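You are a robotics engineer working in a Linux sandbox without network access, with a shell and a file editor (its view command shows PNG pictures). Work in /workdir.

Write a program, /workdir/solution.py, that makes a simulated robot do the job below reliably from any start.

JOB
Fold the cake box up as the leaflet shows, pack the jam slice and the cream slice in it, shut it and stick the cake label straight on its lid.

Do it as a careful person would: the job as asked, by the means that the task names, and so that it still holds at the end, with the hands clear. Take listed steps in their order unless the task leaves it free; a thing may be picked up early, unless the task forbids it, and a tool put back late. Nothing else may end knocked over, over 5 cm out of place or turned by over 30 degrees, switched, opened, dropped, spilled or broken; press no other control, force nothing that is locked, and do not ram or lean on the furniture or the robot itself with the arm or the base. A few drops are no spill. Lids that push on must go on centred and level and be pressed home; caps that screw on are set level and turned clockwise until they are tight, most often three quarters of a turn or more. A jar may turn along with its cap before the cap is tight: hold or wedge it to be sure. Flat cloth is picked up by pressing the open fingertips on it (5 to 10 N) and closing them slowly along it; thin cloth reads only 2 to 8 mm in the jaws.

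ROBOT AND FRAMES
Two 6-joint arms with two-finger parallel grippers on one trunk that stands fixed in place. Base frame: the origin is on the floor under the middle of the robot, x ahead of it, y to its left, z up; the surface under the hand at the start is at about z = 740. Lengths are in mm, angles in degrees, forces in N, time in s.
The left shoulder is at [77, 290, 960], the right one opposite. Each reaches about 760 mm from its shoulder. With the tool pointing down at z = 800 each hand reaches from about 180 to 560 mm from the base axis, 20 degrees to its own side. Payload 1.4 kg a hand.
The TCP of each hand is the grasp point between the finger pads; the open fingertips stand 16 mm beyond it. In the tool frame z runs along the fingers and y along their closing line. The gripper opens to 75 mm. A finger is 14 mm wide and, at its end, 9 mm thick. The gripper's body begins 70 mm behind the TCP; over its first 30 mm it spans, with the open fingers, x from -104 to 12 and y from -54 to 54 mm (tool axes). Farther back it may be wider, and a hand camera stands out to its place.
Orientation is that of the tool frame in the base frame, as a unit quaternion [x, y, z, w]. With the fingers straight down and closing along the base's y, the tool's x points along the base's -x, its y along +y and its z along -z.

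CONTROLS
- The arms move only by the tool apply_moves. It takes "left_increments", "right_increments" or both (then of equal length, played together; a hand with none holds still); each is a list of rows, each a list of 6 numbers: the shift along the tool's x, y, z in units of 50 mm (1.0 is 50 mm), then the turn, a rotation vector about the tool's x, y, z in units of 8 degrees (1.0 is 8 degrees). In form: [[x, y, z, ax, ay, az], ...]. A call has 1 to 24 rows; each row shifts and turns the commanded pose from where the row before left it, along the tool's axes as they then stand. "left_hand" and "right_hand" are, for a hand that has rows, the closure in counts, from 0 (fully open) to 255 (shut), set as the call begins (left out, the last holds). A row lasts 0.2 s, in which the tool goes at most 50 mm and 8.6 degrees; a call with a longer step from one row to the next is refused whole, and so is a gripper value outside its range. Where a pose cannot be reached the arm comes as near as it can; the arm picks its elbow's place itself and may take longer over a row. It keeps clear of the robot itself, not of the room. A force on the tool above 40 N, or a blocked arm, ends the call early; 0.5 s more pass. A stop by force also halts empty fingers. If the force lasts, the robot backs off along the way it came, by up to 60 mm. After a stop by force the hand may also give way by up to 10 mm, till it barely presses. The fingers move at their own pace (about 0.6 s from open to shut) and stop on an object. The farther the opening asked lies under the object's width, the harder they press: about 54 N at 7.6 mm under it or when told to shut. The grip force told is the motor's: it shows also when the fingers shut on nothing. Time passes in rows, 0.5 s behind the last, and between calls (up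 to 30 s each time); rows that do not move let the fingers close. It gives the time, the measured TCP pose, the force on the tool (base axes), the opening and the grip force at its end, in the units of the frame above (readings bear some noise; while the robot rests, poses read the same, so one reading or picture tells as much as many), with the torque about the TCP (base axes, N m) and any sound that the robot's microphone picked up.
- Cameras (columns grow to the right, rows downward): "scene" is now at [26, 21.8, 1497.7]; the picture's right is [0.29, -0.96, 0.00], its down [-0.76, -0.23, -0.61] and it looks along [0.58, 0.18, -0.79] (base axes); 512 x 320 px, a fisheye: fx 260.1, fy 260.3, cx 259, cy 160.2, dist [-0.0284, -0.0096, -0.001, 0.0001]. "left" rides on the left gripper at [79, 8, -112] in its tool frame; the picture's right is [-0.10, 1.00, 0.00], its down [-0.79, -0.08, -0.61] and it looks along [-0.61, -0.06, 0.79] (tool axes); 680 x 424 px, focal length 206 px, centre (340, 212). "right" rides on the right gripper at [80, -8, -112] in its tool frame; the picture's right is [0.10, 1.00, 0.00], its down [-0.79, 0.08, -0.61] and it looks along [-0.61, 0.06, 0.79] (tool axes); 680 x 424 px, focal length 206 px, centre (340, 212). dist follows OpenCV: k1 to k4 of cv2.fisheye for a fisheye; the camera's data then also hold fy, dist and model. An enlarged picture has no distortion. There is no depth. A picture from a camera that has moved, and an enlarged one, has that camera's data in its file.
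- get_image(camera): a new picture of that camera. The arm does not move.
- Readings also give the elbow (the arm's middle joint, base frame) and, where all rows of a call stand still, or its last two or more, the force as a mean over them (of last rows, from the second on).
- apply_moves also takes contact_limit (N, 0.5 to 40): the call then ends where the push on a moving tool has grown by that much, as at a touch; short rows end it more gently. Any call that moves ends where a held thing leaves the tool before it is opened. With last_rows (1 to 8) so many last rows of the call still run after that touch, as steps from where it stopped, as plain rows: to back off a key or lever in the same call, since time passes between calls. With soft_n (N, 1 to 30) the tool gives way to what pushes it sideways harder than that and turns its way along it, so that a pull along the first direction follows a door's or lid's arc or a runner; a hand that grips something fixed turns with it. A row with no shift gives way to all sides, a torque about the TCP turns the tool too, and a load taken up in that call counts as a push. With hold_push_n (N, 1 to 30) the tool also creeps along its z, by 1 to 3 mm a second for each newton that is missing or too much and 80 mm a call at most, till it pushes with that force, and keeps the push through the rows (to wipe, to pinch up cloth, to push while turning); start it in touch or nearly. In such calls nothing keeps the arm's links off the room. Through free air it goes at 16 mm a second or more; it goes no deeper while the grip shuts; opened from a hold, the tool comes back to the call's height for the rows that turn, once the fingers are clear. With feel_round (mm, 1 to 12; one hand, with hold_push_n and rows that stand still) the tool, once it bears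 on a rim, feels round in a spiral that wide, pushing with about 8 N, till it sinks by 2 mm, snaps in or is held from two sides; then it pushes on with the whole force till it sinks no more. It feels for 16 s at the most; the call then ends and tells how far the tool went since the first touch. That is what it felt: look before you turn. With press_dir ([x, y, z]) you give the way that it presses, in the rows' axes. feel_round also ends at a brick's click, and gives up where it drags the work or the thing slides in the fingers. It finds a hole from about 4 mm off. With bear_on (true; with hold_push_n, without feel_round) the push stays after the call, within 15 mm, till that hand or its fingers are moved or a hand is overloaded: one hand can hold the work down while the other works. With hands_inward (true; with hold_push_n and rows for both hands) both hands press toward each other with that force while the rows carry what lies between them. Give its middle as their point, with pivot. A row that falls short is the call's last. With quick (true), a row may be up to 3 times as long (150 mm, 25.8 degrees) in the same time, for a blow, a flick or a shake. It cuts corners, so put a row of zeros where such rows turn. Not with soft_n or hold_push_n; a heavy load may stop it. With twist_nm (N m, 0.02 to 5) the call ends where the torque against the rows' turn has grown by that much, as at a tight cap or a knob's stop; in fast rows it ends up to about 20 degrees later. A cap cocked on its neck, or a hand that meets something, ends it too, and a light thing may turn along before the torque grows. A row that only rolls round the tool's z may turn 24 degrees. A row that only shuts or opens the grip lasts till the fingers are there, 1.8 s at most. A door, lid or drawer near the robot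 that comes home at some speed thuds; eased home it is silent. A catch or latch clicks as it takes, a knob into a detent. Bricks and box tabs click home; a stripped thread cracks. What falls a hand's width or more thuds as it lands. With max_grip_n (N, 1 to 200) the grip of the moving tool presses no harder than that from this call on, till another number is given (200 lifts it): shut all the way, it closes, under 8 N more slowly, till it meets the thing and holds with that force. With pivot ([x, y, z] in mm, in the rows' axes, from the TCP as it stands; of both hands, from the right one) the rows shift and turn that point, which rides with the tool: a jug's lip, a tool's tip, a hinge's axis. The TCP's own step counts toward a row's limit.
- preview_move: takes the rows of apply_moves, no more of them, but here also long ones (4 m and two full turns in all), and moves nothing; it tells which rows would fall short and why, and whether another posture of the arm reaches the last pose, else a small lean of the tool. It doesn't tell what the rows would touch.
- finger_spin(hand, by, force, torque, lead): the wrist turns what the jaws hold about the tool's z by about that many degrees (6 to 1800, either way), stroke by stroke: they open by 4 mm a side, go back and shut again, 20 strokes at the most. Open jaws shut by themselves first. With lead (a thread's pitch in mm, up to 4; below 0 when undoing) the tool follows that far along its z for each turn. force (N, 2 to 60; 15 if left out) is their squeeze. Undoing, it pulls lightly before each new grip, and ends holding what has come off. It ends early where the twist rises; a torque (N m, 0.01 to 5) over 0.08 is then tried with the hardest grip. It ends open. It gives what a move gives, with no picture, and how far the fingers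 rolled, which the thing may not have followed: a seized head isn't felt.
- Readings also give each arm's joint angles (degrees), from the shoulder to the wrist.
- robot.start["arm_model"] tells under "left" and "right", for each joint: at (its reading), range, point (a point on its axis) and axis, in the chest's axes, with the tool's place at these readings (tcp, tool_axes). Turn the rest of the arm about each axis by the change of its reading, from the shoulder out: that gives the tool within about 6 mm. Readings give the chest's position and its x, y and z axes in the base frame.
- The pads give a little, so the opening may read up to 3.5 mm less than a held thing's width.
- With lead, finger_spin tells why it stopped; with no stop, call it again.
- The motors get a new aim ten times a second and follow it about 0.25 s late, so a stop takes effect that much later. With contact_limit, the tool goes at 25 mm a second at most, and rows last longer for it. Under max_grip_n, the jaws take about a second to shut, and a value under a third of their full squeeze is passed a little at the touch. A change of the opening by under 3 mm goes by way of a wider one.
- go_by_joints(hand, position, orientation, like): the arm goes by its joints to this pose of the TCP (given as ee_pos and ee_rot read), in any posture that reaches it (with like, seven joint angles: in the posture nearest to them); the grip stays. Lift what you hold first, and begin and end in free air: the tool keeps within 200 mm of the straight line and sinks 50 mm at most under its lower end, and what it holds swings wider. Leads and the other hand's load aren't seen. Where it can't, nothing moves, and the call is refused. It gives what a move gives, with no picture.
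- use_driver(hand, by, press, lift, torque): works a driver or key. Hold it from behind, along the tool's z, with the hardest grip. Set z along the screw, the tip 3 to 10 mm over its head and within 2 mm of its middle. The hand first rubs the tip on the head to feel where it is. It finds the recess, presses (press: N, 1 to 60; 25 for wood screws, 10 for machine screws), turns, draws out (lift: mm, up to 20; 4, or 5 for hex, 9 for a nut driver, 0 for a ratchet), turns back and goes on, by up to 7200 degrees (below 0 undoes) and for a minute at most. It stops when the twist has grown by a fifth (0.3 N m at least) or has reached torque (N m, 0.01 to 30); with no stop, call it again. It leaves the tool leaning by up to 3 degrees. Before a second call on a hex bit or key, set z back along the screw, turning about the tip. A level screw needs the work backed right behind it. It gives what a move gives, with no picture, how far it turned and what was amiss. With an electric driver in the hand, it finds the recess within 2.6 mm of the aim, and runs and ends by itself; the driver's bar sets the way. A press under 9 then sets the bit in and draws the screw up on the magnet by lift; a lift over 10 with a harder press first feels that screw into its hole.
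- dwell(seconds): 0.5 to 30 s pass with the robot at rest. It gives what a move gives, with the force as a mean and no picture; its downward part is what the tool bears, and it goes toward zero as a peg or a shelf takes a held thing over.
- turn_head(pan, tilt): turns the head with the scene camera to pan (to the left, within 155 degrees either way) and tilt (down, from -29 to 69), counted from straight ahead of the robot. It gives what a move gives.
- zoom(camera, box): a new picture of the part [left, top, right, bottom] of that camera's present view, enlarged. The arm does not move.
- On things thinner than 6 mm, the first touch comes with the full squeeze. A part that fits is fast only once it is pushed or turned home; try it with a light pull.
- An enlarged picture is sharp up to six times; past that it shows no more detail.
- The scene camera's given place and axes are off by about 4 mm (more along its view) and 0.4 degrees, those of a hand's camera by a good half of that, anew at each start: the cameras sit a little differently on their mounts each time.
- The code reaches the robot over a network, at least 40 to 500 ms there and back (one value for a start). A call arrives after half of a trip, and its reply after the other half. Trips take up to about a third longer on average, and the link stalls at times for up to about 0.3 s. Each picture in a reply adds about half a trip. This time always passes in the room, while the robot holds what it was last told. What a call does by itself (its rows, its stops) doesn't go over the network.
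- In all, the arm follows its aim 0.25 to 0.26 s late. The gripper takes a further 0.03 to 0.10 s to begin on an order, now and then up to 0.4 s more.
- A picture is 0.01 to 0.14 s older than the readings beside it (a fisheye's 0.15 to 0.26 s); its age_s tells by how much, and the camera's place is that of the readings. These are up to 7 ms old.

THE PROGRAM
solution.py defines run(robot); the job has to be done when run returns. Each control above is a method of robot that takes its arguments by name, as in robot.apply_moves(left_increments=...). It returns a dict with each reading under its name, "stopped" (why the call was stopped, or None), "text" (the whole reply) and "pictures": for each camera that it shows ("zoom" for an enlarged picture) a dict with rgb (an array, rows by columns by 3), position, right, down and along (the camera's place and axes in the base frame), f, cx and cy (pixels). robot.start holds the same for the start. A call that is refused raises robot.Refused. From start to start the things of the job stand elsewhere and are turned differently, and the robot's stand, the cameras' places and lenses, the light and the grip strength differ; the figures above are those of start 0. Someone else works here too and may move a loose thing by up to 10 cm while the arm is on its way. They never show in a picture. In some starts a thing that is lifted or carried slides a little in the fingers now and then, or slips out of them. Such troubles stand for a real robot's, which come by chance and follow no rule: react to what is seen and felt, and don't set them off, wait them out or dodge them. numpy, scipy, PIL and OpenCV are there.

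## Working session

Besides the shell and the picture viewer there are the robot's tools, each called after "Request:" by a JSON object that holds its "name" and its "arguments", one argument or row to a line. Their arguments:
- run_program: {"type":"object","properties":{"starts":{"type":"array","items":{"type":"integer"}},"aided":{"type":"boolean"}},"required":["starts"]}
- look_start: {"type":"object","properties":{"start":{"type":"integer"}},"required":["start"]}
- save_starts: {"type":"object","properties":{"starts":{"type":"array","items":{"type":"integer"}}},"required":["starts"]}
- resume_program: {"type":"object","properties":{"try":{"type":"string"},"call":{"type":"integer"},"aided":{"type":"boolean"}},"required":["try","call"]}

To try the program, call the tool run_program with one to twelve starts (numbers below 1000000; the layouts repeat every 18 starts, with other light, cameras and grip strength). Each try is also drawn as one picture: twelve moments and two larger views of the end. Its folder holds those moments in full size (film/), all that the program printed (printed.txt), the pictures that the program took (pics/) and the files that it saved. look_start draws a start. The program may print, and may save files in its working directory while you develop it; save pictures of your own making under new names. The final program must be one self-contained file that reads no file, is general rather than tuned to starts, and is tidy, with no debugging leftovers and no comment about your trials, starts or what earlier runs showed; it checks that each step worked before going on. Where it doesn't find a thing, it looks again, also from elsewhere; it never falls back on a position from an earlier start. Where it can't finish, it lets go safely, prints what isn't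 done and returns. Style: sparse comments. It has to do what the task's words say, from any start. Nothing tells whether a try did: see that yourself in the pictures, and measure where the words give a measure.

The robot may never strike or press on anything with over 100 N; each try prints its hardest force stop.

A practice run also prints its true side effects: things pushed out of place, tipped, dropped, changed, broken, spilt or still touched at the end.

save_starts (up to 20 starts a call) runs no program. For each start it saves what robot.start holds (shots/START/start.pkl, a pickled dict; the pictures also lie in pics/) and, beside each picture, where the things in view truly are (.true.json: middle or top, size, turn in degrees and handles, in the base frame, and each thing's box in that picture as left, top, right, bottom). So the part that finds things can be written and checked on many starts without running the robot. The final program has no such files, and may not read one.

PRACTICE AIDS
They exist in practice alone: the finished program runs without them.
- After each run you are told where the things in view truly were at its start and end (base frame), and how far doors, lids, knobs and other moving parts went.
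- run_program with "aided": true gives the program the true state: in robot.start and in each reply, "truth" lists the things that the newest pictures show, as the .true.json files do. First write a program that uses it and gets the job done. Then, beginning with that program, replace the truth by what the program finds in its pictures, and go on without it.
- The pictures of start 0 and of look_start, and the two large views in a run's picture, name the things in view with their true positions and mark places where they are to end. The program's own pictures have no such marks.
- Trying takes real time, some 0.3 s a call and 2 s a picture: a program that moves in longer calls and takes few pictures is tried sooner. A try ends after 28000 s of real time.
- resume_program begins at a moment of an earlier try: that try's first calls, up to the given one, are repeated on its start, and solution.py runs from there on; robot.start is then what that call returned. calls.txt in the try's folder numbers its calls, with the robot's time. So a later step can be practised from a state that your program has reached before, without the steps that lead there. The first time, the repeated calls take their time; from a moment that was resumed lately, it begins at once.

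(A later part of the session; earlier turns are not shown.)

View /workdir/pics/m.png

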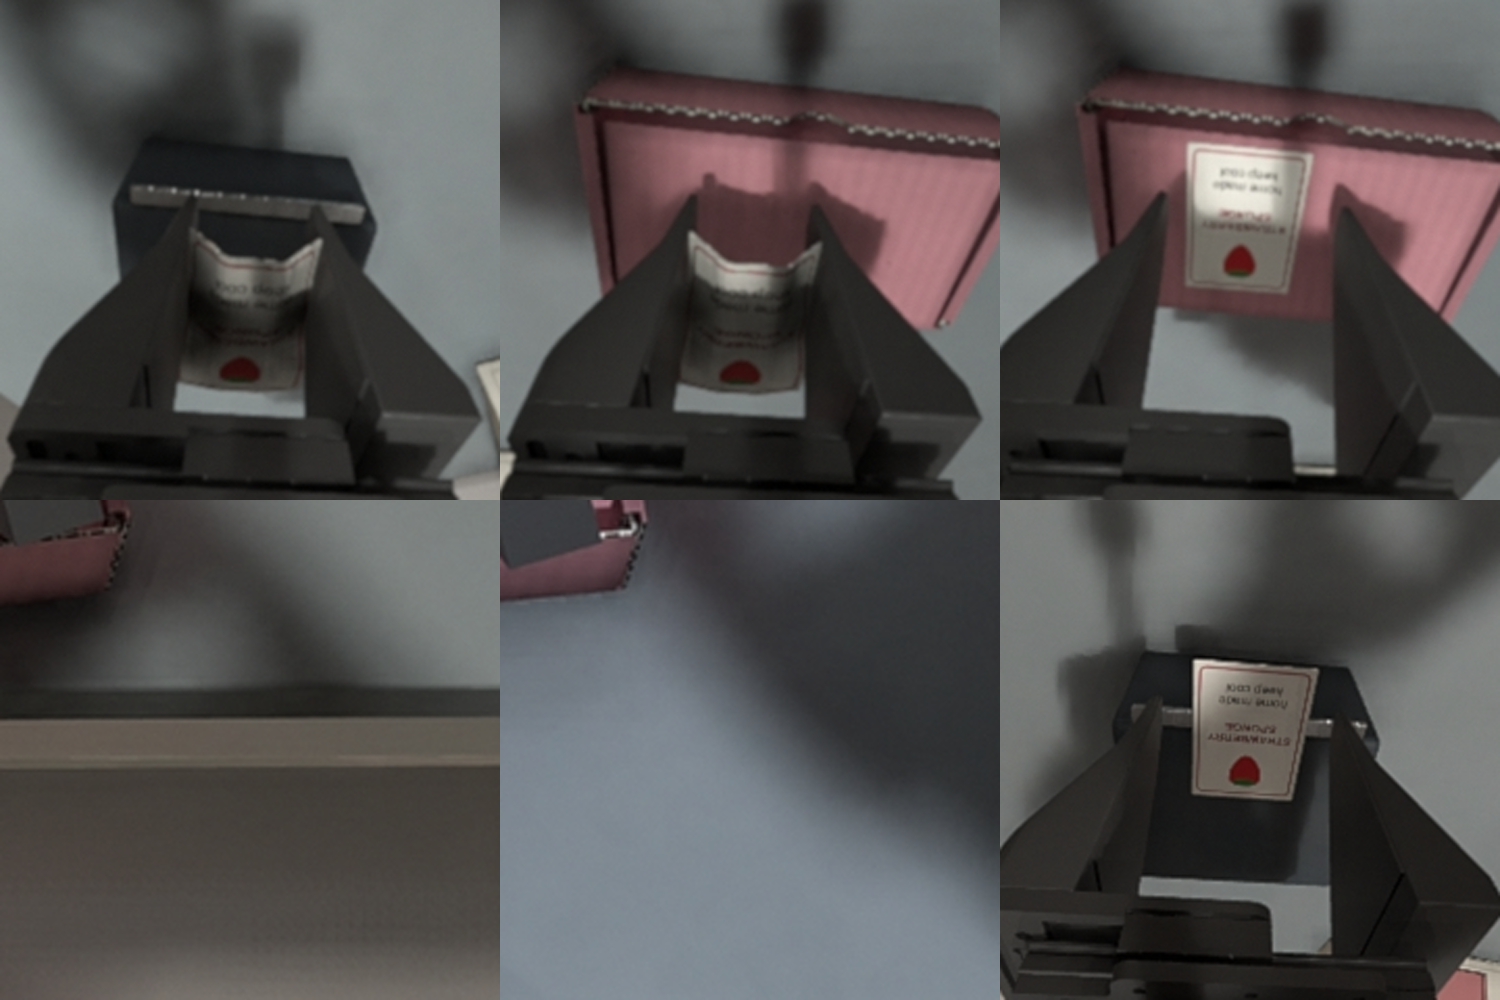

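```bash
cd /workdir; awk '/== shut_lid/{f=1} /== stick_label/{f=0} f' runs/084_start10/log.txt | sed 's/  */ /g' | cut -c1-130; echo; awk '/== shut_lid/{f=1} /== stick_label/{f=0} f' runs/084_start5/log.txt | sed 's/  */ /g' | cut -c1-130;  grep -h "close" runs/084_start*/log.txt | sed 's/  */ /g' | tr '\n' ';'; grep -B3 -A3 -h "stopped" runs/084_start10/log.txt | cut -c1-200
```

```text
== shut_lid
409 LOOK q0.96 [ 0. -0.8] 0.5 tf44-4 rlw99-7
412 STRAY 0
418 652 held fw=88 bw=86 | 359 45 -87.0 3 [ 38 -42 34] [ 0 -2 -7]
419 LOOK q0.85 [ 0. -0.4] 0.3 tilt3 l-64+8 tf44-7 rlw99+7
423 659 [-1. 7.] fw=88 bw=86 l=-64 tf=44 llw=90 rlw=99 | 359 45 -87.0 3 [-38 154 140] [1 1 3]
427 663 [8. 4.] fw=88 bw=85 l=-63 tf=45 llw=90 rlw=99 | 359 45 -87.0 3 [-38 137 145] [5 9 2]
431 667 [10. 9.] fw=88 bw=85 l=-63 tf=45 llw=90 rlw=99 | 358 45 -87.0 3 [-39 111 161] [1 1 1]
434 670 [13. 14.] fw=88 bw=85 l=-63 tf=45 llw=90 rlw=99 | 358 45 -87.0 3 [-42 78 164] [2 2 2]
437 673 [15. 10.] fw=88 bw=85 l=-63 tf=45 llw=90 rlw=99 | 358 45 -87.0 2 [-41 56 152] [3 5 2]
441 676 [12. 14.] fw=88 bw=85 l=-63 tf=45 llw=90 rlw=99 | 358 45 -87.0 2 [-42 38 141] [3 5 3]
444 679 [ 7. 11.] fw=88 bw=85 l=-63 tf=45 llw=90 rlw=99? | 358 45 -87.0 2 [-39 37 136] [1 3 1]
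445 680 [ 7. 11.] fw=88 bw=85 l=-63 tf=45 llw=90 rlw=99? | 358 45 -87.0 2 [-42 28 134] [3 5 2]
453 690 [ 0. 14.] fw=88 bw=85 l=-62 tf=44 llw=90 rlw=99 | 356 44 -87.0 [-42 13 127] [-3 -6 0]
455 691 [-2. 11.] fw=88 bw=85 l=-62 tf=44 llw=90 rlw=99 | 356 44 -87.0 [-39 -4 117] [-2 -2 0]
458 694 [-0. 5.] fw=88 bw=85 l=-62 tf=44? llw=90 rlw=99 | 356 44 -87.0 [-39 -15 104] [2 3 0]
460 696 [-2. 6.] fw=88 bw=85 l=-62 tf=44? llw=90 rlw=99? | 356 44 -87.0 [-39 -21 87] [-3 -4 1]
463 699 [1. 3.] fw=88 bw=85 l=-62 tf=44? llw=90 rlw=99? | 356 44 -87.0 [-40 -27 76] [1 1 0]
465 700 [-2. 0.] fw=88 bw=85 l=-62 tf=44? llw=90 rlw=99? | 356 44 -87.0 [-38 -29 66] [ 0 -1 -2]
469 703 [6. 8.] fw=88 bw=85 l=-62 tf=44? llw=90 rlw=99? | 356 44 -87.0 [-41 -5 73] [-1 1 2]
472 706 [4. 4.] fw=88 bw=85 l=-62 tf=44? llw=90 rlw=99? | 356 44 -87.0 [-40 -6 71] [-2 -2 -1]
474 708 [5. 6.] fw=88 bw=85 l=-62 tf=44? llw=90 rlw=99? | 356 44 -87.0 [-39 -8 61] [3 6 1]
476 710 [6. 8.] fw=88 bw=85 l=-62? tf=44? llw=90 rlw=99? | 356 44 -87.0 [-40 -9 52] [-1 1 0]
477 711 home fw=88 bw=85 l=-62? tf=44? llw=90 rlw=99? | 356 44 -87.0 [-45 -13 46] [-2 -2 0]
478 713 shut fw=88 bw=85 l=-62 tf=44? llw=90 rlw=99? | 356 44 -87.0 [-38 -9 118] [2 2 3]
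482 LOOK q0.74 [ 0.6 -0.1] 0.5 l-62+132 tf44+46 rlw99-9 llw90-6
482 UPSET shut_lid hinge l stands at 70 degrees
== shut_lid
485 STRAY 0
491 730 held fw=90 bw=85 | 362 50 -87.0 5 [ 40 -39 34] [ 0 -4 -7]
492 LOOK q0.86 [-0.9 -0.7] -0.3 tilt5 fw90-15 l-62+14 tf44-11 rlw99-12
495 736 [0. 4.] fw=90 bw=85 l=-61 tf=44 llw=90 rlw=99 | 362 50 -87.0 5 [-37 145 151] [1 2 2]
496 738 [-0. 4.] fw=90 bw=85 l=-60 tf=48 llw=90 rlw=99 | 362 50 -87.0 5 [-37 130 155] [-3 -7 -1]
497 739 [-0. 4.] fw=90 bw=85 l=-54 tf=67 llw=90 rlw=99 | 362 50 -87.0 5 [-37 105 163] [-1 -4 0]
501 743 [10. 6.] fw=89 bw=85 l=-42 tf=84 llw=90 rlw=99 | 362 50 -87.0 4 [-37 76 164] [3 6 1]
505 746 [6. 8.] fw=86 bw=85 l=-24 tf=93 llw=90 rlw=99 | 361 51 -87.0 [-37 57 150] [3 4 2]
508 749 [7. 5.] fw=85 bw=85 l=-15 tf=102 llw=90 rlw=99 | 361 51 -87.0 [-35 39 143] [ 0 2 -1]
512 752 [0. 9.] fw=85 bw=85 l=-9 tf=115 llw=90 rlw=99 | 361 51 -87.0 [-36 37 134] [ 0 -1 0]
516 756 [11. 6.] fw=85 bw=86 l=2 tf=110 llw=90 rlw=98 | 361 51 -87.0 [-37 28 134] [ 0 2 -2]
525 766 [ 3. 12.] fw=84 bw=86 l=13 tf=118 llw=90 rlw=98 | 361 52 -87.0 [-38 13 126] [1 1 1]
527 768 [-1. 8.] fw=84 bw=86 l=28 tf=113 llw=90 rlw=98 | 361 52 -87.0 [-39 -2 117] [ 1 -1 0]
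531 772 [3. 5.] fw=84 bw=86 l=42 tf=110 llw=90 rlw=98 | 365 52 -88.0 [-39 -12 103] [3 3 0]
534 775 [-3. 4.] fw=84 bw=86 l=56 tf=102 llw=90 rlw=98 | 370 53 -90.0 [-40 -20 88] [-1 -3 1]
536 776 [-3. 2.] fw=84 bw=86 l=64 tf=99 llw=90 rlw=98 | 370 53 -90.0 [-41 -26 75] [ 1 -2 0]
540 780 [-9. -2.] fw=84 bw=86 l=72 tf=93 llw=90 rlw=98 | 373 51 -90.0 [-38 -27 66] [ 0 -3 0]
545 784 [3. 5.] fw=84 bw=86 l=78 tf=92 llw=90 rlw=98 | 371 51 -88.0 [-40 -5 73] [3 2 1]
548 786 [-4. 1.] fw=84 bw=86 l=79 tf=92 llw=90 rlw=98 | 368 52 -87.0 [-39 -5 70] [ 0 -2 0]
549 788 [-4. 1.] fw=84 bw=86 l=86 tf=89 llw=90 rlw=98 | 366 51 -86.0 [-39 -7 62] [ 2 1 -1]
550 789 [-4. 2.] fw=84 bw=86 l=96 tf=83 llw=90 rlw=98 | 365 52 -86.0 [-40 -8 52] [ 0 -2 -2]
551 790 home fw=84 bw=86 l=97 tf=82 llw=90 rlw=98 | 365 52 -86.0 [-38 -10 50] [ 1 2 -3]
552 792 shut fw=84 bw=86 l=95 tf=83 llw=90 rlw=98? | 365 52 -86.0 [-38 -8 120] [3 5 3]
554 LOOK q0.95 [-0.6 -0.4] 0.2 tf83+14 rlw98-10

== shut_lid
393 LOOK q0.88 [-1.6 0.4] 0.1 tf46-4 rlw98+9 lwt90+4
396 STRAY 0
402 668 held fw=88 bw=86 | 355 -6 -83.0 1 [-40 -44 30] [-2 -3 -4]
403 LOOK q0.79 [-0.6 -0.1] 0.3 tilt1 tf46-6 rlw98+10 llw99+5
408 676 [0. 8.] fw=87 bw=86 l=-62 tf=46 llw=99? rlw=98 | 355 -6 -83.0 1 [ 39 154 139] [ 2 -5 1]
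409 677 [1. 8.] fw=87 bw=86 l=-60 tf=51 llw=99 rlw=98 | 355 -6 -83.0 1 [ 39 138 143] [ 2 -7 -1]
413 682 [8. 8.] fw=87 bw=86 l=-48 tf=61 llw=99 rlw=98 | 355 -6 -83.0 1 [ 40 110 159] [-1 1 1]
417 686 [ 9. 14.] fw=87 bw=86 l=-35 tf=81 llw=99 rlw=98 | 355 -6 -83.0 [ 39 75 162] [ 1 -2 2]
420 689 [14. 9.] fw=86 bw=86 l=-22 tf=90 llw=99 rlw=98 | 355 -6 -83.0 [ 38 55 151] [0 1 0]
424 693 [ 9. 12.] fw=86 bw=86 l=-13 tf=106 llw=99 rlw=98 | 355 -6 -83.0 [ 37 38 141] [ 4 -6 -1]
427 695 [9. 6.] fw=86 bw=86 l=-6 tf=107 llw=99 rlw=98 | 355 -6 -83.0 [ 38 36 138] [ 5 -7 -5]
431 699 [19. 8.] fw=86 bw=86 l=1 tf=111 llw=99 rlw=98 | 355 -6 -83.0 [ 38 28 134] [-4 11 2]
440 710 [ 7. 17.] fw=86 bw=86 l=12 tf=121 llw=98 rlw=98 | 354 -7 -83.0 [ 41 12 125] [ 3 -7 0]
444 713 [5. 7.] fw=86 bw=86 l=27 tf=114 llw=98 rlw=98 | 354 -7 -83.0 [ 42 -4 117] [ 2 -4 -3]
446 715 [8. 8.] fw=86 bw=86 l=42 tf=115 llw=98 rlw=98 | 356 -7 -83.0 [ 43 -16 102] [ 1 -3 -1]
450 719 [3. 7.] fw=86 bw=86 l=54 tf=111 llw=98 rlw=98 | 361 -7 -83.0 [ 43 -21 88] [ 4 -6 -1]
451 720 [3. 7.] fw=86 bw=86 l=65 tf=108 llw=98 rlw=98 | 362 -6 -83.0 [ 43 -26 74] [ 2 -3 1]
454 723 [-0. 1.] fw=86 bw=86 l=72 tf=104 llw=98 rlw=98 | 363 -6 -83.0 [ 42 -29 65] [-1 1 -2]
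456 724 [-1. 1.] fw=86 bw=86 l=75 tf=95 llw=98 rlw=98 | 362 -6 -83.0 [37 -4 75] [ 0 -1 -1]
460 728 [6. 5.] fw=86 bw=86 l=79 tf=94 llw=98 rlw=98 | 358 -8 -84.0 [40 -9 71] [-1 1 0]
461 729 [5. 5.] fw=86 bw=86 l=86 tf=91 llw=98 rlw=98 | 359 -8 -84.0 [40 -8 62] [-1 1 -1]
462 731 [5. 6.] fw=86 bw=86 l=96 tf=83 llw=98 rlw=98 | 359 -8 -84.0 [39 -9 53] [ 2 -2 -2]
463 732 home fw=86 bw=86 l=96 tf=83 llw=98 rlw=98 | 358 -8 -84.0 [ 40 -10 51] [ 1 -1 -4]
464 735 shut fw=86 bw=86 l=94 tf=85 llw=98? rlw=98 | 358 -8 -84.0 [ 42 -10 118] [-2 0 2]
466 LOOK q0.92 [0.6 0.2] -0.1 tf85-6 rlw98-10 llw98-10 lwt90+4
 close jam slice 0.73 [0.2 2.7 0. ] 0.2; close jam slice 0.81 [0.3 1. 0. ] -0.8; close cream slice 0.63 [ 1.9 -1. 0. ] -0.8; close jam slice 0.7 [2.6 1.8 0. ] -0.3; close cream slice 0.67 [0.7 0.9 0. ] -0.4; close cake label 0.74 [ 1.8 -1.6 0. ] 0.3; close cream slice 0.62 [0. 0.4 0. ] -0.3; close jam slice 0.43 [1.3 1.4 0. ] 0.2; close jam slice 0.74 [0.7 2. 0. ] -0.1; close cream slice 0.47 [ 57.9 -14.9 0. ] 5.1; close cream slice 0.57 [5.6 0.9 0. ] 0.4; close jam slice 0.57 [0.6 2.3 0. ] 1.6; close jam slice 0.77 [3.7 0.7 0. ] -0.4; close cream slice 0.66 [2.9 1.1 0. ] -0.6; close cake label 0.79 [-0.7 2.3 0. ] -0.1; close cream slice 0.74 [-0.4 -0.3 0. ] -0.2; close jam slice 0.36 [ 5.8 -0.1 0. ] -0.3; close jam slice 0.62 [19.8 52.1 0. ] -1.9; close jam slice 0.72 [1.9 1.2 0. ] -0.4; close cream slice 0.69 [1. 0.3 0. ] 1.3; close cake label 0.8 [5.8 1.2 0. ] 0.6; close cream slice 0.73 [-0.7 0.4 0. ] 0.2; close jam slice 0.68 [1.3 2.2 0. ] 0.2; close cream slice 0.7 [-0.1 -0.1 0. ] -0.6; close jam slice 0.72 [1.2 2. 0. ] -0.2;272 433 free fw=88 bw=60? rfe=91 rbe=90 row=24 rwt=76 riw=0 | 358 38 -89.0  [147  -5   9] [-3  3 -1]
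273 437 75 fw=87 bw=71 rfe=91 rbe=90 row=83 rwt=76 riw=0 | 358 39 -89.0  [91 -2 44] [-13  10   0]
274 439 tilt fw=88 bw=71 rfe=91 rbe=90 row=82 rwt=76 riw=0 | 358 39 -89.0  [93 -9 41] [-3  6 -5]
  [276] ['stopped in row 16 (right hand): the force on the tool passed its limit at 40 N (the readings are from after the stop); the commanded pose is now the measured one']
277 445 down fw=87 bw=72 rfe=90 rbe=89 row=88 rwt=73 riw=73 | 360 39 -89.0  [92 -8  4] [ -7   5 -10]
278 447 28 fw=87 bw=72 rfe=92 rbe=94 row=90 rwt=72 riw=83 | 360 39 -89.0  [87 -8  5] [ 4 -4 -4]
  [279] ['stopped in row 4 (right hand): the held thing left the tool; the commanded pose is now the measured one']
280 449 18 fw=87 bw=72 rfe=90 rbe=89 row=89 rwt=75 riw=95 | 360 39 -89.0  [88 -8  5] [ 3 -2 -4]
285 LOOK q0.96 [-0.1 -0.2] -0.2  rwt76+15 riw94-14 lbe-18+4
290 465 ear held fw=86 bw=72? rfe=89 rbe=89 row=89 rwt=74 riw=96 | 359 40 -88.0 2 [-114   54   23] [ 0 -3 -1]
--
343 555 tilt fw=87 bw=83? lfe=89 lbe=92 low=81 lwt=74 liw=3 | 368 36 -87.0  [-94  -7  39] [ 0  0 -4]
345 560 down fw=87 bw=83? lfe=89 lbe=89 low=89 lwt=98 liw=50 | 368 36 -87.0  [-93 -12   3] [  2   3 -11]
346 562 28 fw=87 bw=83? lfe=91 lbe=90 low=90 lwt=101 liw=54 | 368 35 -87.0  [-87 -11   3] [-1  1 -4]
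  [347] ['stopped in row 4 (left hand): the held thing left the tool; the commanded pose is now the measured one']
348 565 18 fw=87 bw=83? lfe=89 lbe=89 low=89 lwt=87 liw=81 | 368 34 -87.0  [-87 -10   4] [-1  1 -4]
349 566 11 fw=87 bw=83? lfe=89 lbe=89 low=90 lwt=74 liw=104 | 368 34 -87.0  [-88  -9   3] [-3 -1 -4]
351 569 pinch fw=87 bw=83? lfe=89 lbe=89 low=90 lwt=74 liw=107 | 368 34 -87.0  [-88  -6  10] [0 1 2]
```

```bash
cd /workdir; ls; wc -l dev/f0.py dev/f1.py dev/f2.py dev/f3.py dev/dbg.py; cat dev/f0.py
```

```text
__pycache__
b.sh
dev
lg.sh
mk.sh
mont.py
pics
res.sh
runs
shots
solution.py
start0
v.sh
  165 dev/f0.py
  317 dev/f1.py
  320 dev/f2.py
   47 dev/f3.py
   49 dev/dbg.py
  898 total
"""Folds the cake box, packs both slices, shuts the box and labels its lid.

Box frame: the origin is the middle of the base, u runs along its length, v toward the lid.
Hinges (0 is flat): fw, bw front and back wall, l lid, tf tuck flap and, after r or l for the
side, fe, be front and back ear, lw lid wing, ow, wt, iw outer wall, wall top and inner wall.
"""
import re
from contextlib import suppress
import cv2
import numpy as np
from scipy.optimize import least_squares
from scipy.spatial.transform import Rotation
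HANDS=('left','right'); SIDE={'right':1,'left':-1}; OTHER={'left':'right','right':'left'}; TABLE=740.; SLICES=('jam slice','cream slice'); LABEL='cake label'
X,Y,Z=np.eye(3); DOWN=np.diag([-1.,1,-1])
class Upset(Exception): """A step did not come off; it may be tried again."""
class Undone(Exception): """A step failed at every try."""
'# ---- geometry'
def V(*a): return np.array(a,float)
def norm(v): return float(np.sqrt(np.dot(v,v)))
def unit(v): return np.asarray(v,float)/norm(v)
def cross(a,b): return np.array([a[1]*b[2]-a[2]*b[1],a[2]*b[0]-a[0]*b[2],a[0]*b[1]-a[1]*b[0]])
def expm(w): return cv2.Rodrigues(np.radians(np.asarray(w,float)))[0]
def logm(R): return np.degrees(Rotation.from_matrix(R).as_rotvec())
def rot(axis,deg): return expm(unit(axis)*deg)
def sind(a): return np.sin(np.radians(a))
def cosd(a): return np.cos(np.radians(a))
def heading(B): return float(np.degrees(np.arctan2(B[1,0],B[0,0])))
def turned(angle): return (angle+180)%360-180
def slant(level): return lambda a:level*cosd(a)+Z*sind(a)
def frame(z,x):
    z=unit(z); x=unit(x-z*np.dot(x,z)); return np.column_stack([x,cross(z,x),z])
def tip(P,R,spot=(0,0,16),F=None):
    """A way point that puts this spot of the fingers at P and pushes there with the force F."""
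    return (P-R@V(*spot),R,F,spot)
'# ---- the arms'
JOINT_AT=V([60,300,919],[80,300,960],[80,300,1224],[325,300,1284],[364.5,300,1210],[325,300,1174.7])
JOINT_AXIS=V([0,0,-1],[0,1,0],[0,1,0],[0,1,0],[1,0,0],[0,0,1])
Q_REF=V(0,0,90,90,90,0); Q_MIN=V(-148,-88,2,-88,2,-118); Q_MAX=V(173,118,175,88,178,118); Q_MID=V(20,40,90,50,90,0); Q_HOME=V(0,45,85,50,90,0)
STIFFNESS=V(80,80,80,10,10,10); GAIN=1-V(7,0,2.5,7,3.5,0)/1000; PLAY=V(.16,0,0,.06,.04,.03)
def shoulder(h): return JOINT_AT[0]*(1,-SIDE[h],1)
def fk(h,q):
    """The tool's place and axes, the Jacobian, and the joints' places."""
    m=V(1,-SIDE[h],1); pts=np.vstack([JOINT_AT,(281,300,1043.7)])*m; axes=JOINT_AXIS*m*m[1]; R=DOWN
    for j in range(6):
        Q=expm(axes[j]*(q[j]-Q_REF[j])); o=pts[j].copy()
        pts[j:]=(pts[j:]-o)@Q.T+o; axes[j:]=axes[j:]@Q.T; R=Q@R
    return pts[6],R,np.vstack([np.cross(axes,pts[6]-pts[:6]).T,axes.T]),pts[:6]
def ik(h,p,R):
    """Joint angles for a pose, whatever their stops, and by how far the arm is too short."""
    s=-SIDE[h]; upper,fore=264,252.24; w=p+R@V(-44,0,-166.3)-(60,s*300,960); swing=np.degrees(np.arctan2(-s*w[1],w[0])); M=expm(Z*s*swing)@R@DOWN
    pitch=np.arctan2(M[0,2],M[2,2]); x=np.hypot(w[0],w[1])-20+74*np.sin(pitch); z=w[2]+74*np.cos(pitch)
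    bend=np.arccos(np.clip((x*x+z*z-upper**2-fore**2)/(2*upper*fore),-1,1)); lift=np.degrees(np.arctan2(x,z)-np.arctan2(fore*np.sin(bend),upper+fore*np.cos(bend))); elbow=np.degrees(bend)+13.761
    wrist=(np.degrees(pitch)-lift-elbow+180,90-s*np.degrees(np.arcsin(np.clip(M[1,2],-1,1))),s*np.degrees(np.arctan2(M[1,0],M[1,1])))
    return V(swing,lift,elbow,*wrist),max(np.hypot(x,z)-upper-fore,0)
def slack(h,p,R):
    q,short=ik(h,p,R)
    return min((q-Q_MIN).min(),(Q_MAX-q).min(),q[2]-30)-short
def arm_shift(h,error):
    """The joints' zero errors turn the tool but hardly move it at Q_HOME; the shoulders sag a little."""
    Q=expm((-.41*SIDE[h],-.22,0)); o=shoulder(h)
    return o-Q@o+error[6:]+fk(h,Q_HOME)[0]-fk(h,Q_HOME+error[:6])[0],Q
def true_pose(h,q,error):
    t,Q=arm_shift(h,error); p,R=fk(h,Q_MID+(q-Q_MID)*GAIN+error[:6])[:2]
    return t+Q@p,Q@R
def on_deck(p,R):
    """Whether the hand's camera would meet the robot's body."""
    camera=p+R@V(79,0,-112)
    return camera[0]<194 and camera[2]<894
def closure(gap): return int(round(np.clip(255*(1-gap/75),0,255)))
def rows_of(poses): return [[*map(float,R0.T@(p-p0)/50),*map(float,logm(R0.T@R)/8)] for (p0,R0),(p,R) in zip(poses,poses[1:])]
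class Bot:
    """The robot, moved in true poses, and what is known of the things before it."""
    def __init__(self,robot):
        self.robot=robot; self.last=robot.start; self.clicks=0; self.cmd={h:self.read(h) for h in HANDS}; self.aim=dict(self.cmd)
        self.error={h:np.zeros(9) for h in HANDS}; self.mount={h:np.zeros(6) for h in HANDS}; self.eye=(np.zeros(3),np.eye(3))
        self.prior={n:(0,1.5) for n in HINGES}; self.A=dict.fromkeys(HINGES,0); self.things={}; self.exits={}; self.seen=False
        self.O=self.B=self.table=self.pink=self.head=self.sight=None
    def call(self,name,**kw):
        reply=getattr(self.robot,name)(**kw); text=reply['text']; self.clicks+='click' in text
        if 'left_ee_pos' in reply: self.last=reply
        if 'commanded pose is now the measured' in text: self.cmd={h:self.read(h) for h in HANDS}
        elif 'out of reach' in text: self.cmd.update({h:self.read(h) for h in HANDS if h+'_increments' in kw})
        dev_call(self,name,kw,reply)
        return reply
    def read(self,h): return V(*self.last[h+'_ee_pos']),Rotation.from_quat(self.last[h+'_ee_rot']).as_matrix()
    def gap(self,h): return self.last[h+'_finger_gap']
    def joints(self,h):
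        q=ik(h,*self.read(h))[0]
        return q-PLAY*np.tanh((ik(h,*self.cmd[h])[0]-q)/.3)
    def pose(self,h): return true_pose(h,self.joints(h),self.error[h])
    def at(self,h):
        p,R=self.pose(h); return p+R@V(*self.aim[h][3])
    def command(self,h,p,R,F,spot):
        """What to ask for so that the tool truly gets to p, R and pushes there with the force F."""
        t,Q=arm_shift(h,self.error[h]); q=ik(h,Q.T@(p-t),Q.T@R)[0]; q=Q_MID+(q-self.error[h][:6]-Q_MID)/GAIN
        if F is not None: q=q+np.degrees(fk(h,q)[2].T@np.r_[F,cross(R@V(*spot),F)]/1000/STIFFNESS)
        return fk(h,q)[:2]
    def within_reach(self,h,p,R,F=None,spot=(0,0,16)):
        """Leans the tool toward the shoulder where the wrist would meet its stop."""
        point=p+R@V(*spot); axis=cross((point-shoulder(h))*(1,1,0),Z)
        for lean in range(0,26,2):
            w=tip(point,rot(axis,lean)@R,spot,F); q=ik(h,*w[:2])[0]
            if q[3]-self.error[h][3]<83 and q[2]>28: break
        else: return p,R,F,spot
        for _ in range(6):
            if on_deck(*w[:2]): w=tip(point,rot(Y,2)@w[1],spot,F)
        dev_lean(self,h,lean)
        return w
    def path(self,left=(),right=(),turn=8.5,hold=0,raw=False,tries=2,**kw):
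        """Way points for each hand; a bare number among them sets the length of the rows from there on."""
        ways={}; pace={}; step=48; self.seen=False
        for h,way in zip(HANDS,(left,right)):
            for w in way:
                if np.isscalar(w): pace[len(ways.get(h,()))]=w
                else: ways.setdefault(h,[]).append(w if raw else self.within_reach(h,*w))
        if not raw:
            dev_plan(self,ways,kw)
            self.aim.update({h:way[-1] for h,way in ways.items()}); ways={h:[self.command(h,*w) for w in way] for h,way in ways.items()}
        poses={h:[self.cmd[h]] for h in ways}
        for k in range(max(map(len,ways.values()))):
            step=pace.get(k,step); legs={h:(*poses[h][-1],*way[min(k,len(way)-1)]) for h,way in ways.items()}
            n=int(max(max(norm(p-p0)/step,norm(logm(R0.T@R))/turn) for p0,R0,p,R in legs.values()))+1
            for h,(p0,R0,p,R) in legs.items(): poses[h]+=[(p0+(p-p0)*i/n,R0@expm(logm(R0.T@R)*i/n)) for i in range(1,n+1)]
        poses={h:t+t[-1:]*hold for h,t in poses.items()}; count=max(map(len,poses.values()))-1
        for i in range(0,count,24):
            part={h:t[i:i+25] for h,t in poses.items()}; self.cmd.update({h:t[-1] for h,t in part.items()}); before=dict(self.cmd)
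            reply=self.call('apply_moves',**{h+'_increments':rows_of(t) for h,t in part.items()},**kw)
            if reply['stopped'] and tries>0:
                '# a stop resets the commands of both hands'
                row=re.search(r'row (\d+)',reply['text']); done=min(i+(int(row[1]) if row else 0),count)
                rest={h:[12,*poses[h][done:]] if h in poses else [before[h]] for h in HANDS}
                return self.path(**rest,raw=True,tries=tries-(.25 if 'left the tool' in reply['text'] else 1),**kw)
            if reply['stopped'] or 'out of reach' in reply['text']: raise Upset('a move was cut short')
    def go(self,h,*way,gap=None,**kw):
        if gap is not None: kw[h+'_hand']=closure(gap)
        self.path(**{h:way},**kw)
    def move(self,hold=0,raw=False,**points): self.path(**{h:[w] for h,w in points.items()},hold=hold,raw=raw)
    def grip(self,h,gap,force=200,rows=1):
        before=dict(self.cmd); kw={h+'_hand':closure(gap),'max_grip_n':force}
        if self.call('apply_moves',**{h+'_increments':[[0.]*6]*rows},**kw)['stopped']: self.path(**{g:[before[g]] for g in HANDS},raw=True,hold=2,**kw)
    def settle(self,h,n=1):
        """Makes up for what friction and weight leave between the tool and its aim."""
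        for _ in range(n):
            p,R=self.pose(h); shift=self.aim[h][0]-p; turn=logm(self.aim[h][1]@R.T)
            if max(norm(shift),norm(turn))>.7: self.move(**{h:(self.cmd[h][0]+shift,expm(turn)@self.cmd[h][1])},raw=True)
    def rest(self,R,**places):
        away={h:(p,R) for h,p in places.items() if norm(self.aim[h][0]-p)>40}
        if away: self.move(**away,hold=1)
    def aside(self,*hands): self.rest(DOWN,**{h:V(300,-SIDE[h]*285,925) for h in hands})
    def stow(self,*hands): self.rest(rot(Y,-12)@DOWN,**{h:V(270,320,1020) if h=='left' else V(230,-420,1020) for h in hands})
    def expect(self,**hinges):
        """Each hinge's likely angle, and how far it may be off."""
        self.prior.update(hinges); self.seen=False
    def scene(self,P=None,half=66):
        """The head camera's picture, enlarged round the point P if one is given."""
        if P is None: c=self.head=self.call('get_image',camera='scene')['pictures']['scene']
        else:
            u,v=np.clip(project(self.head,P),half,V(*self.head['rgb'].shape[1::-1])-half).astype(int).tolist()
            c=self.call('zoom',camera='scene',box=[u-half,v-half,u+half,v+half])['pictures']['zoom']
        p,R=camera_pose(c)
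        return with_pose(c,p+self.eye[0],self.eye[1]@R)
    def hand_view(self,h):
        """A hand camera's picture, and that camera's place and axes on the tool."""
        c=self.call('get_image',camera=h)['pictures'][h]; tp,tR=self.read(h); a,A=self.pose(h); p,R=camera_pose(c); at,axes=tR.T@(p-tp),tR.T@R; m=self.mount[h]
        return with_pose(c,a+A@(at+axes@m[:3]),A@axes@expm(m[3:])),at,axes
```

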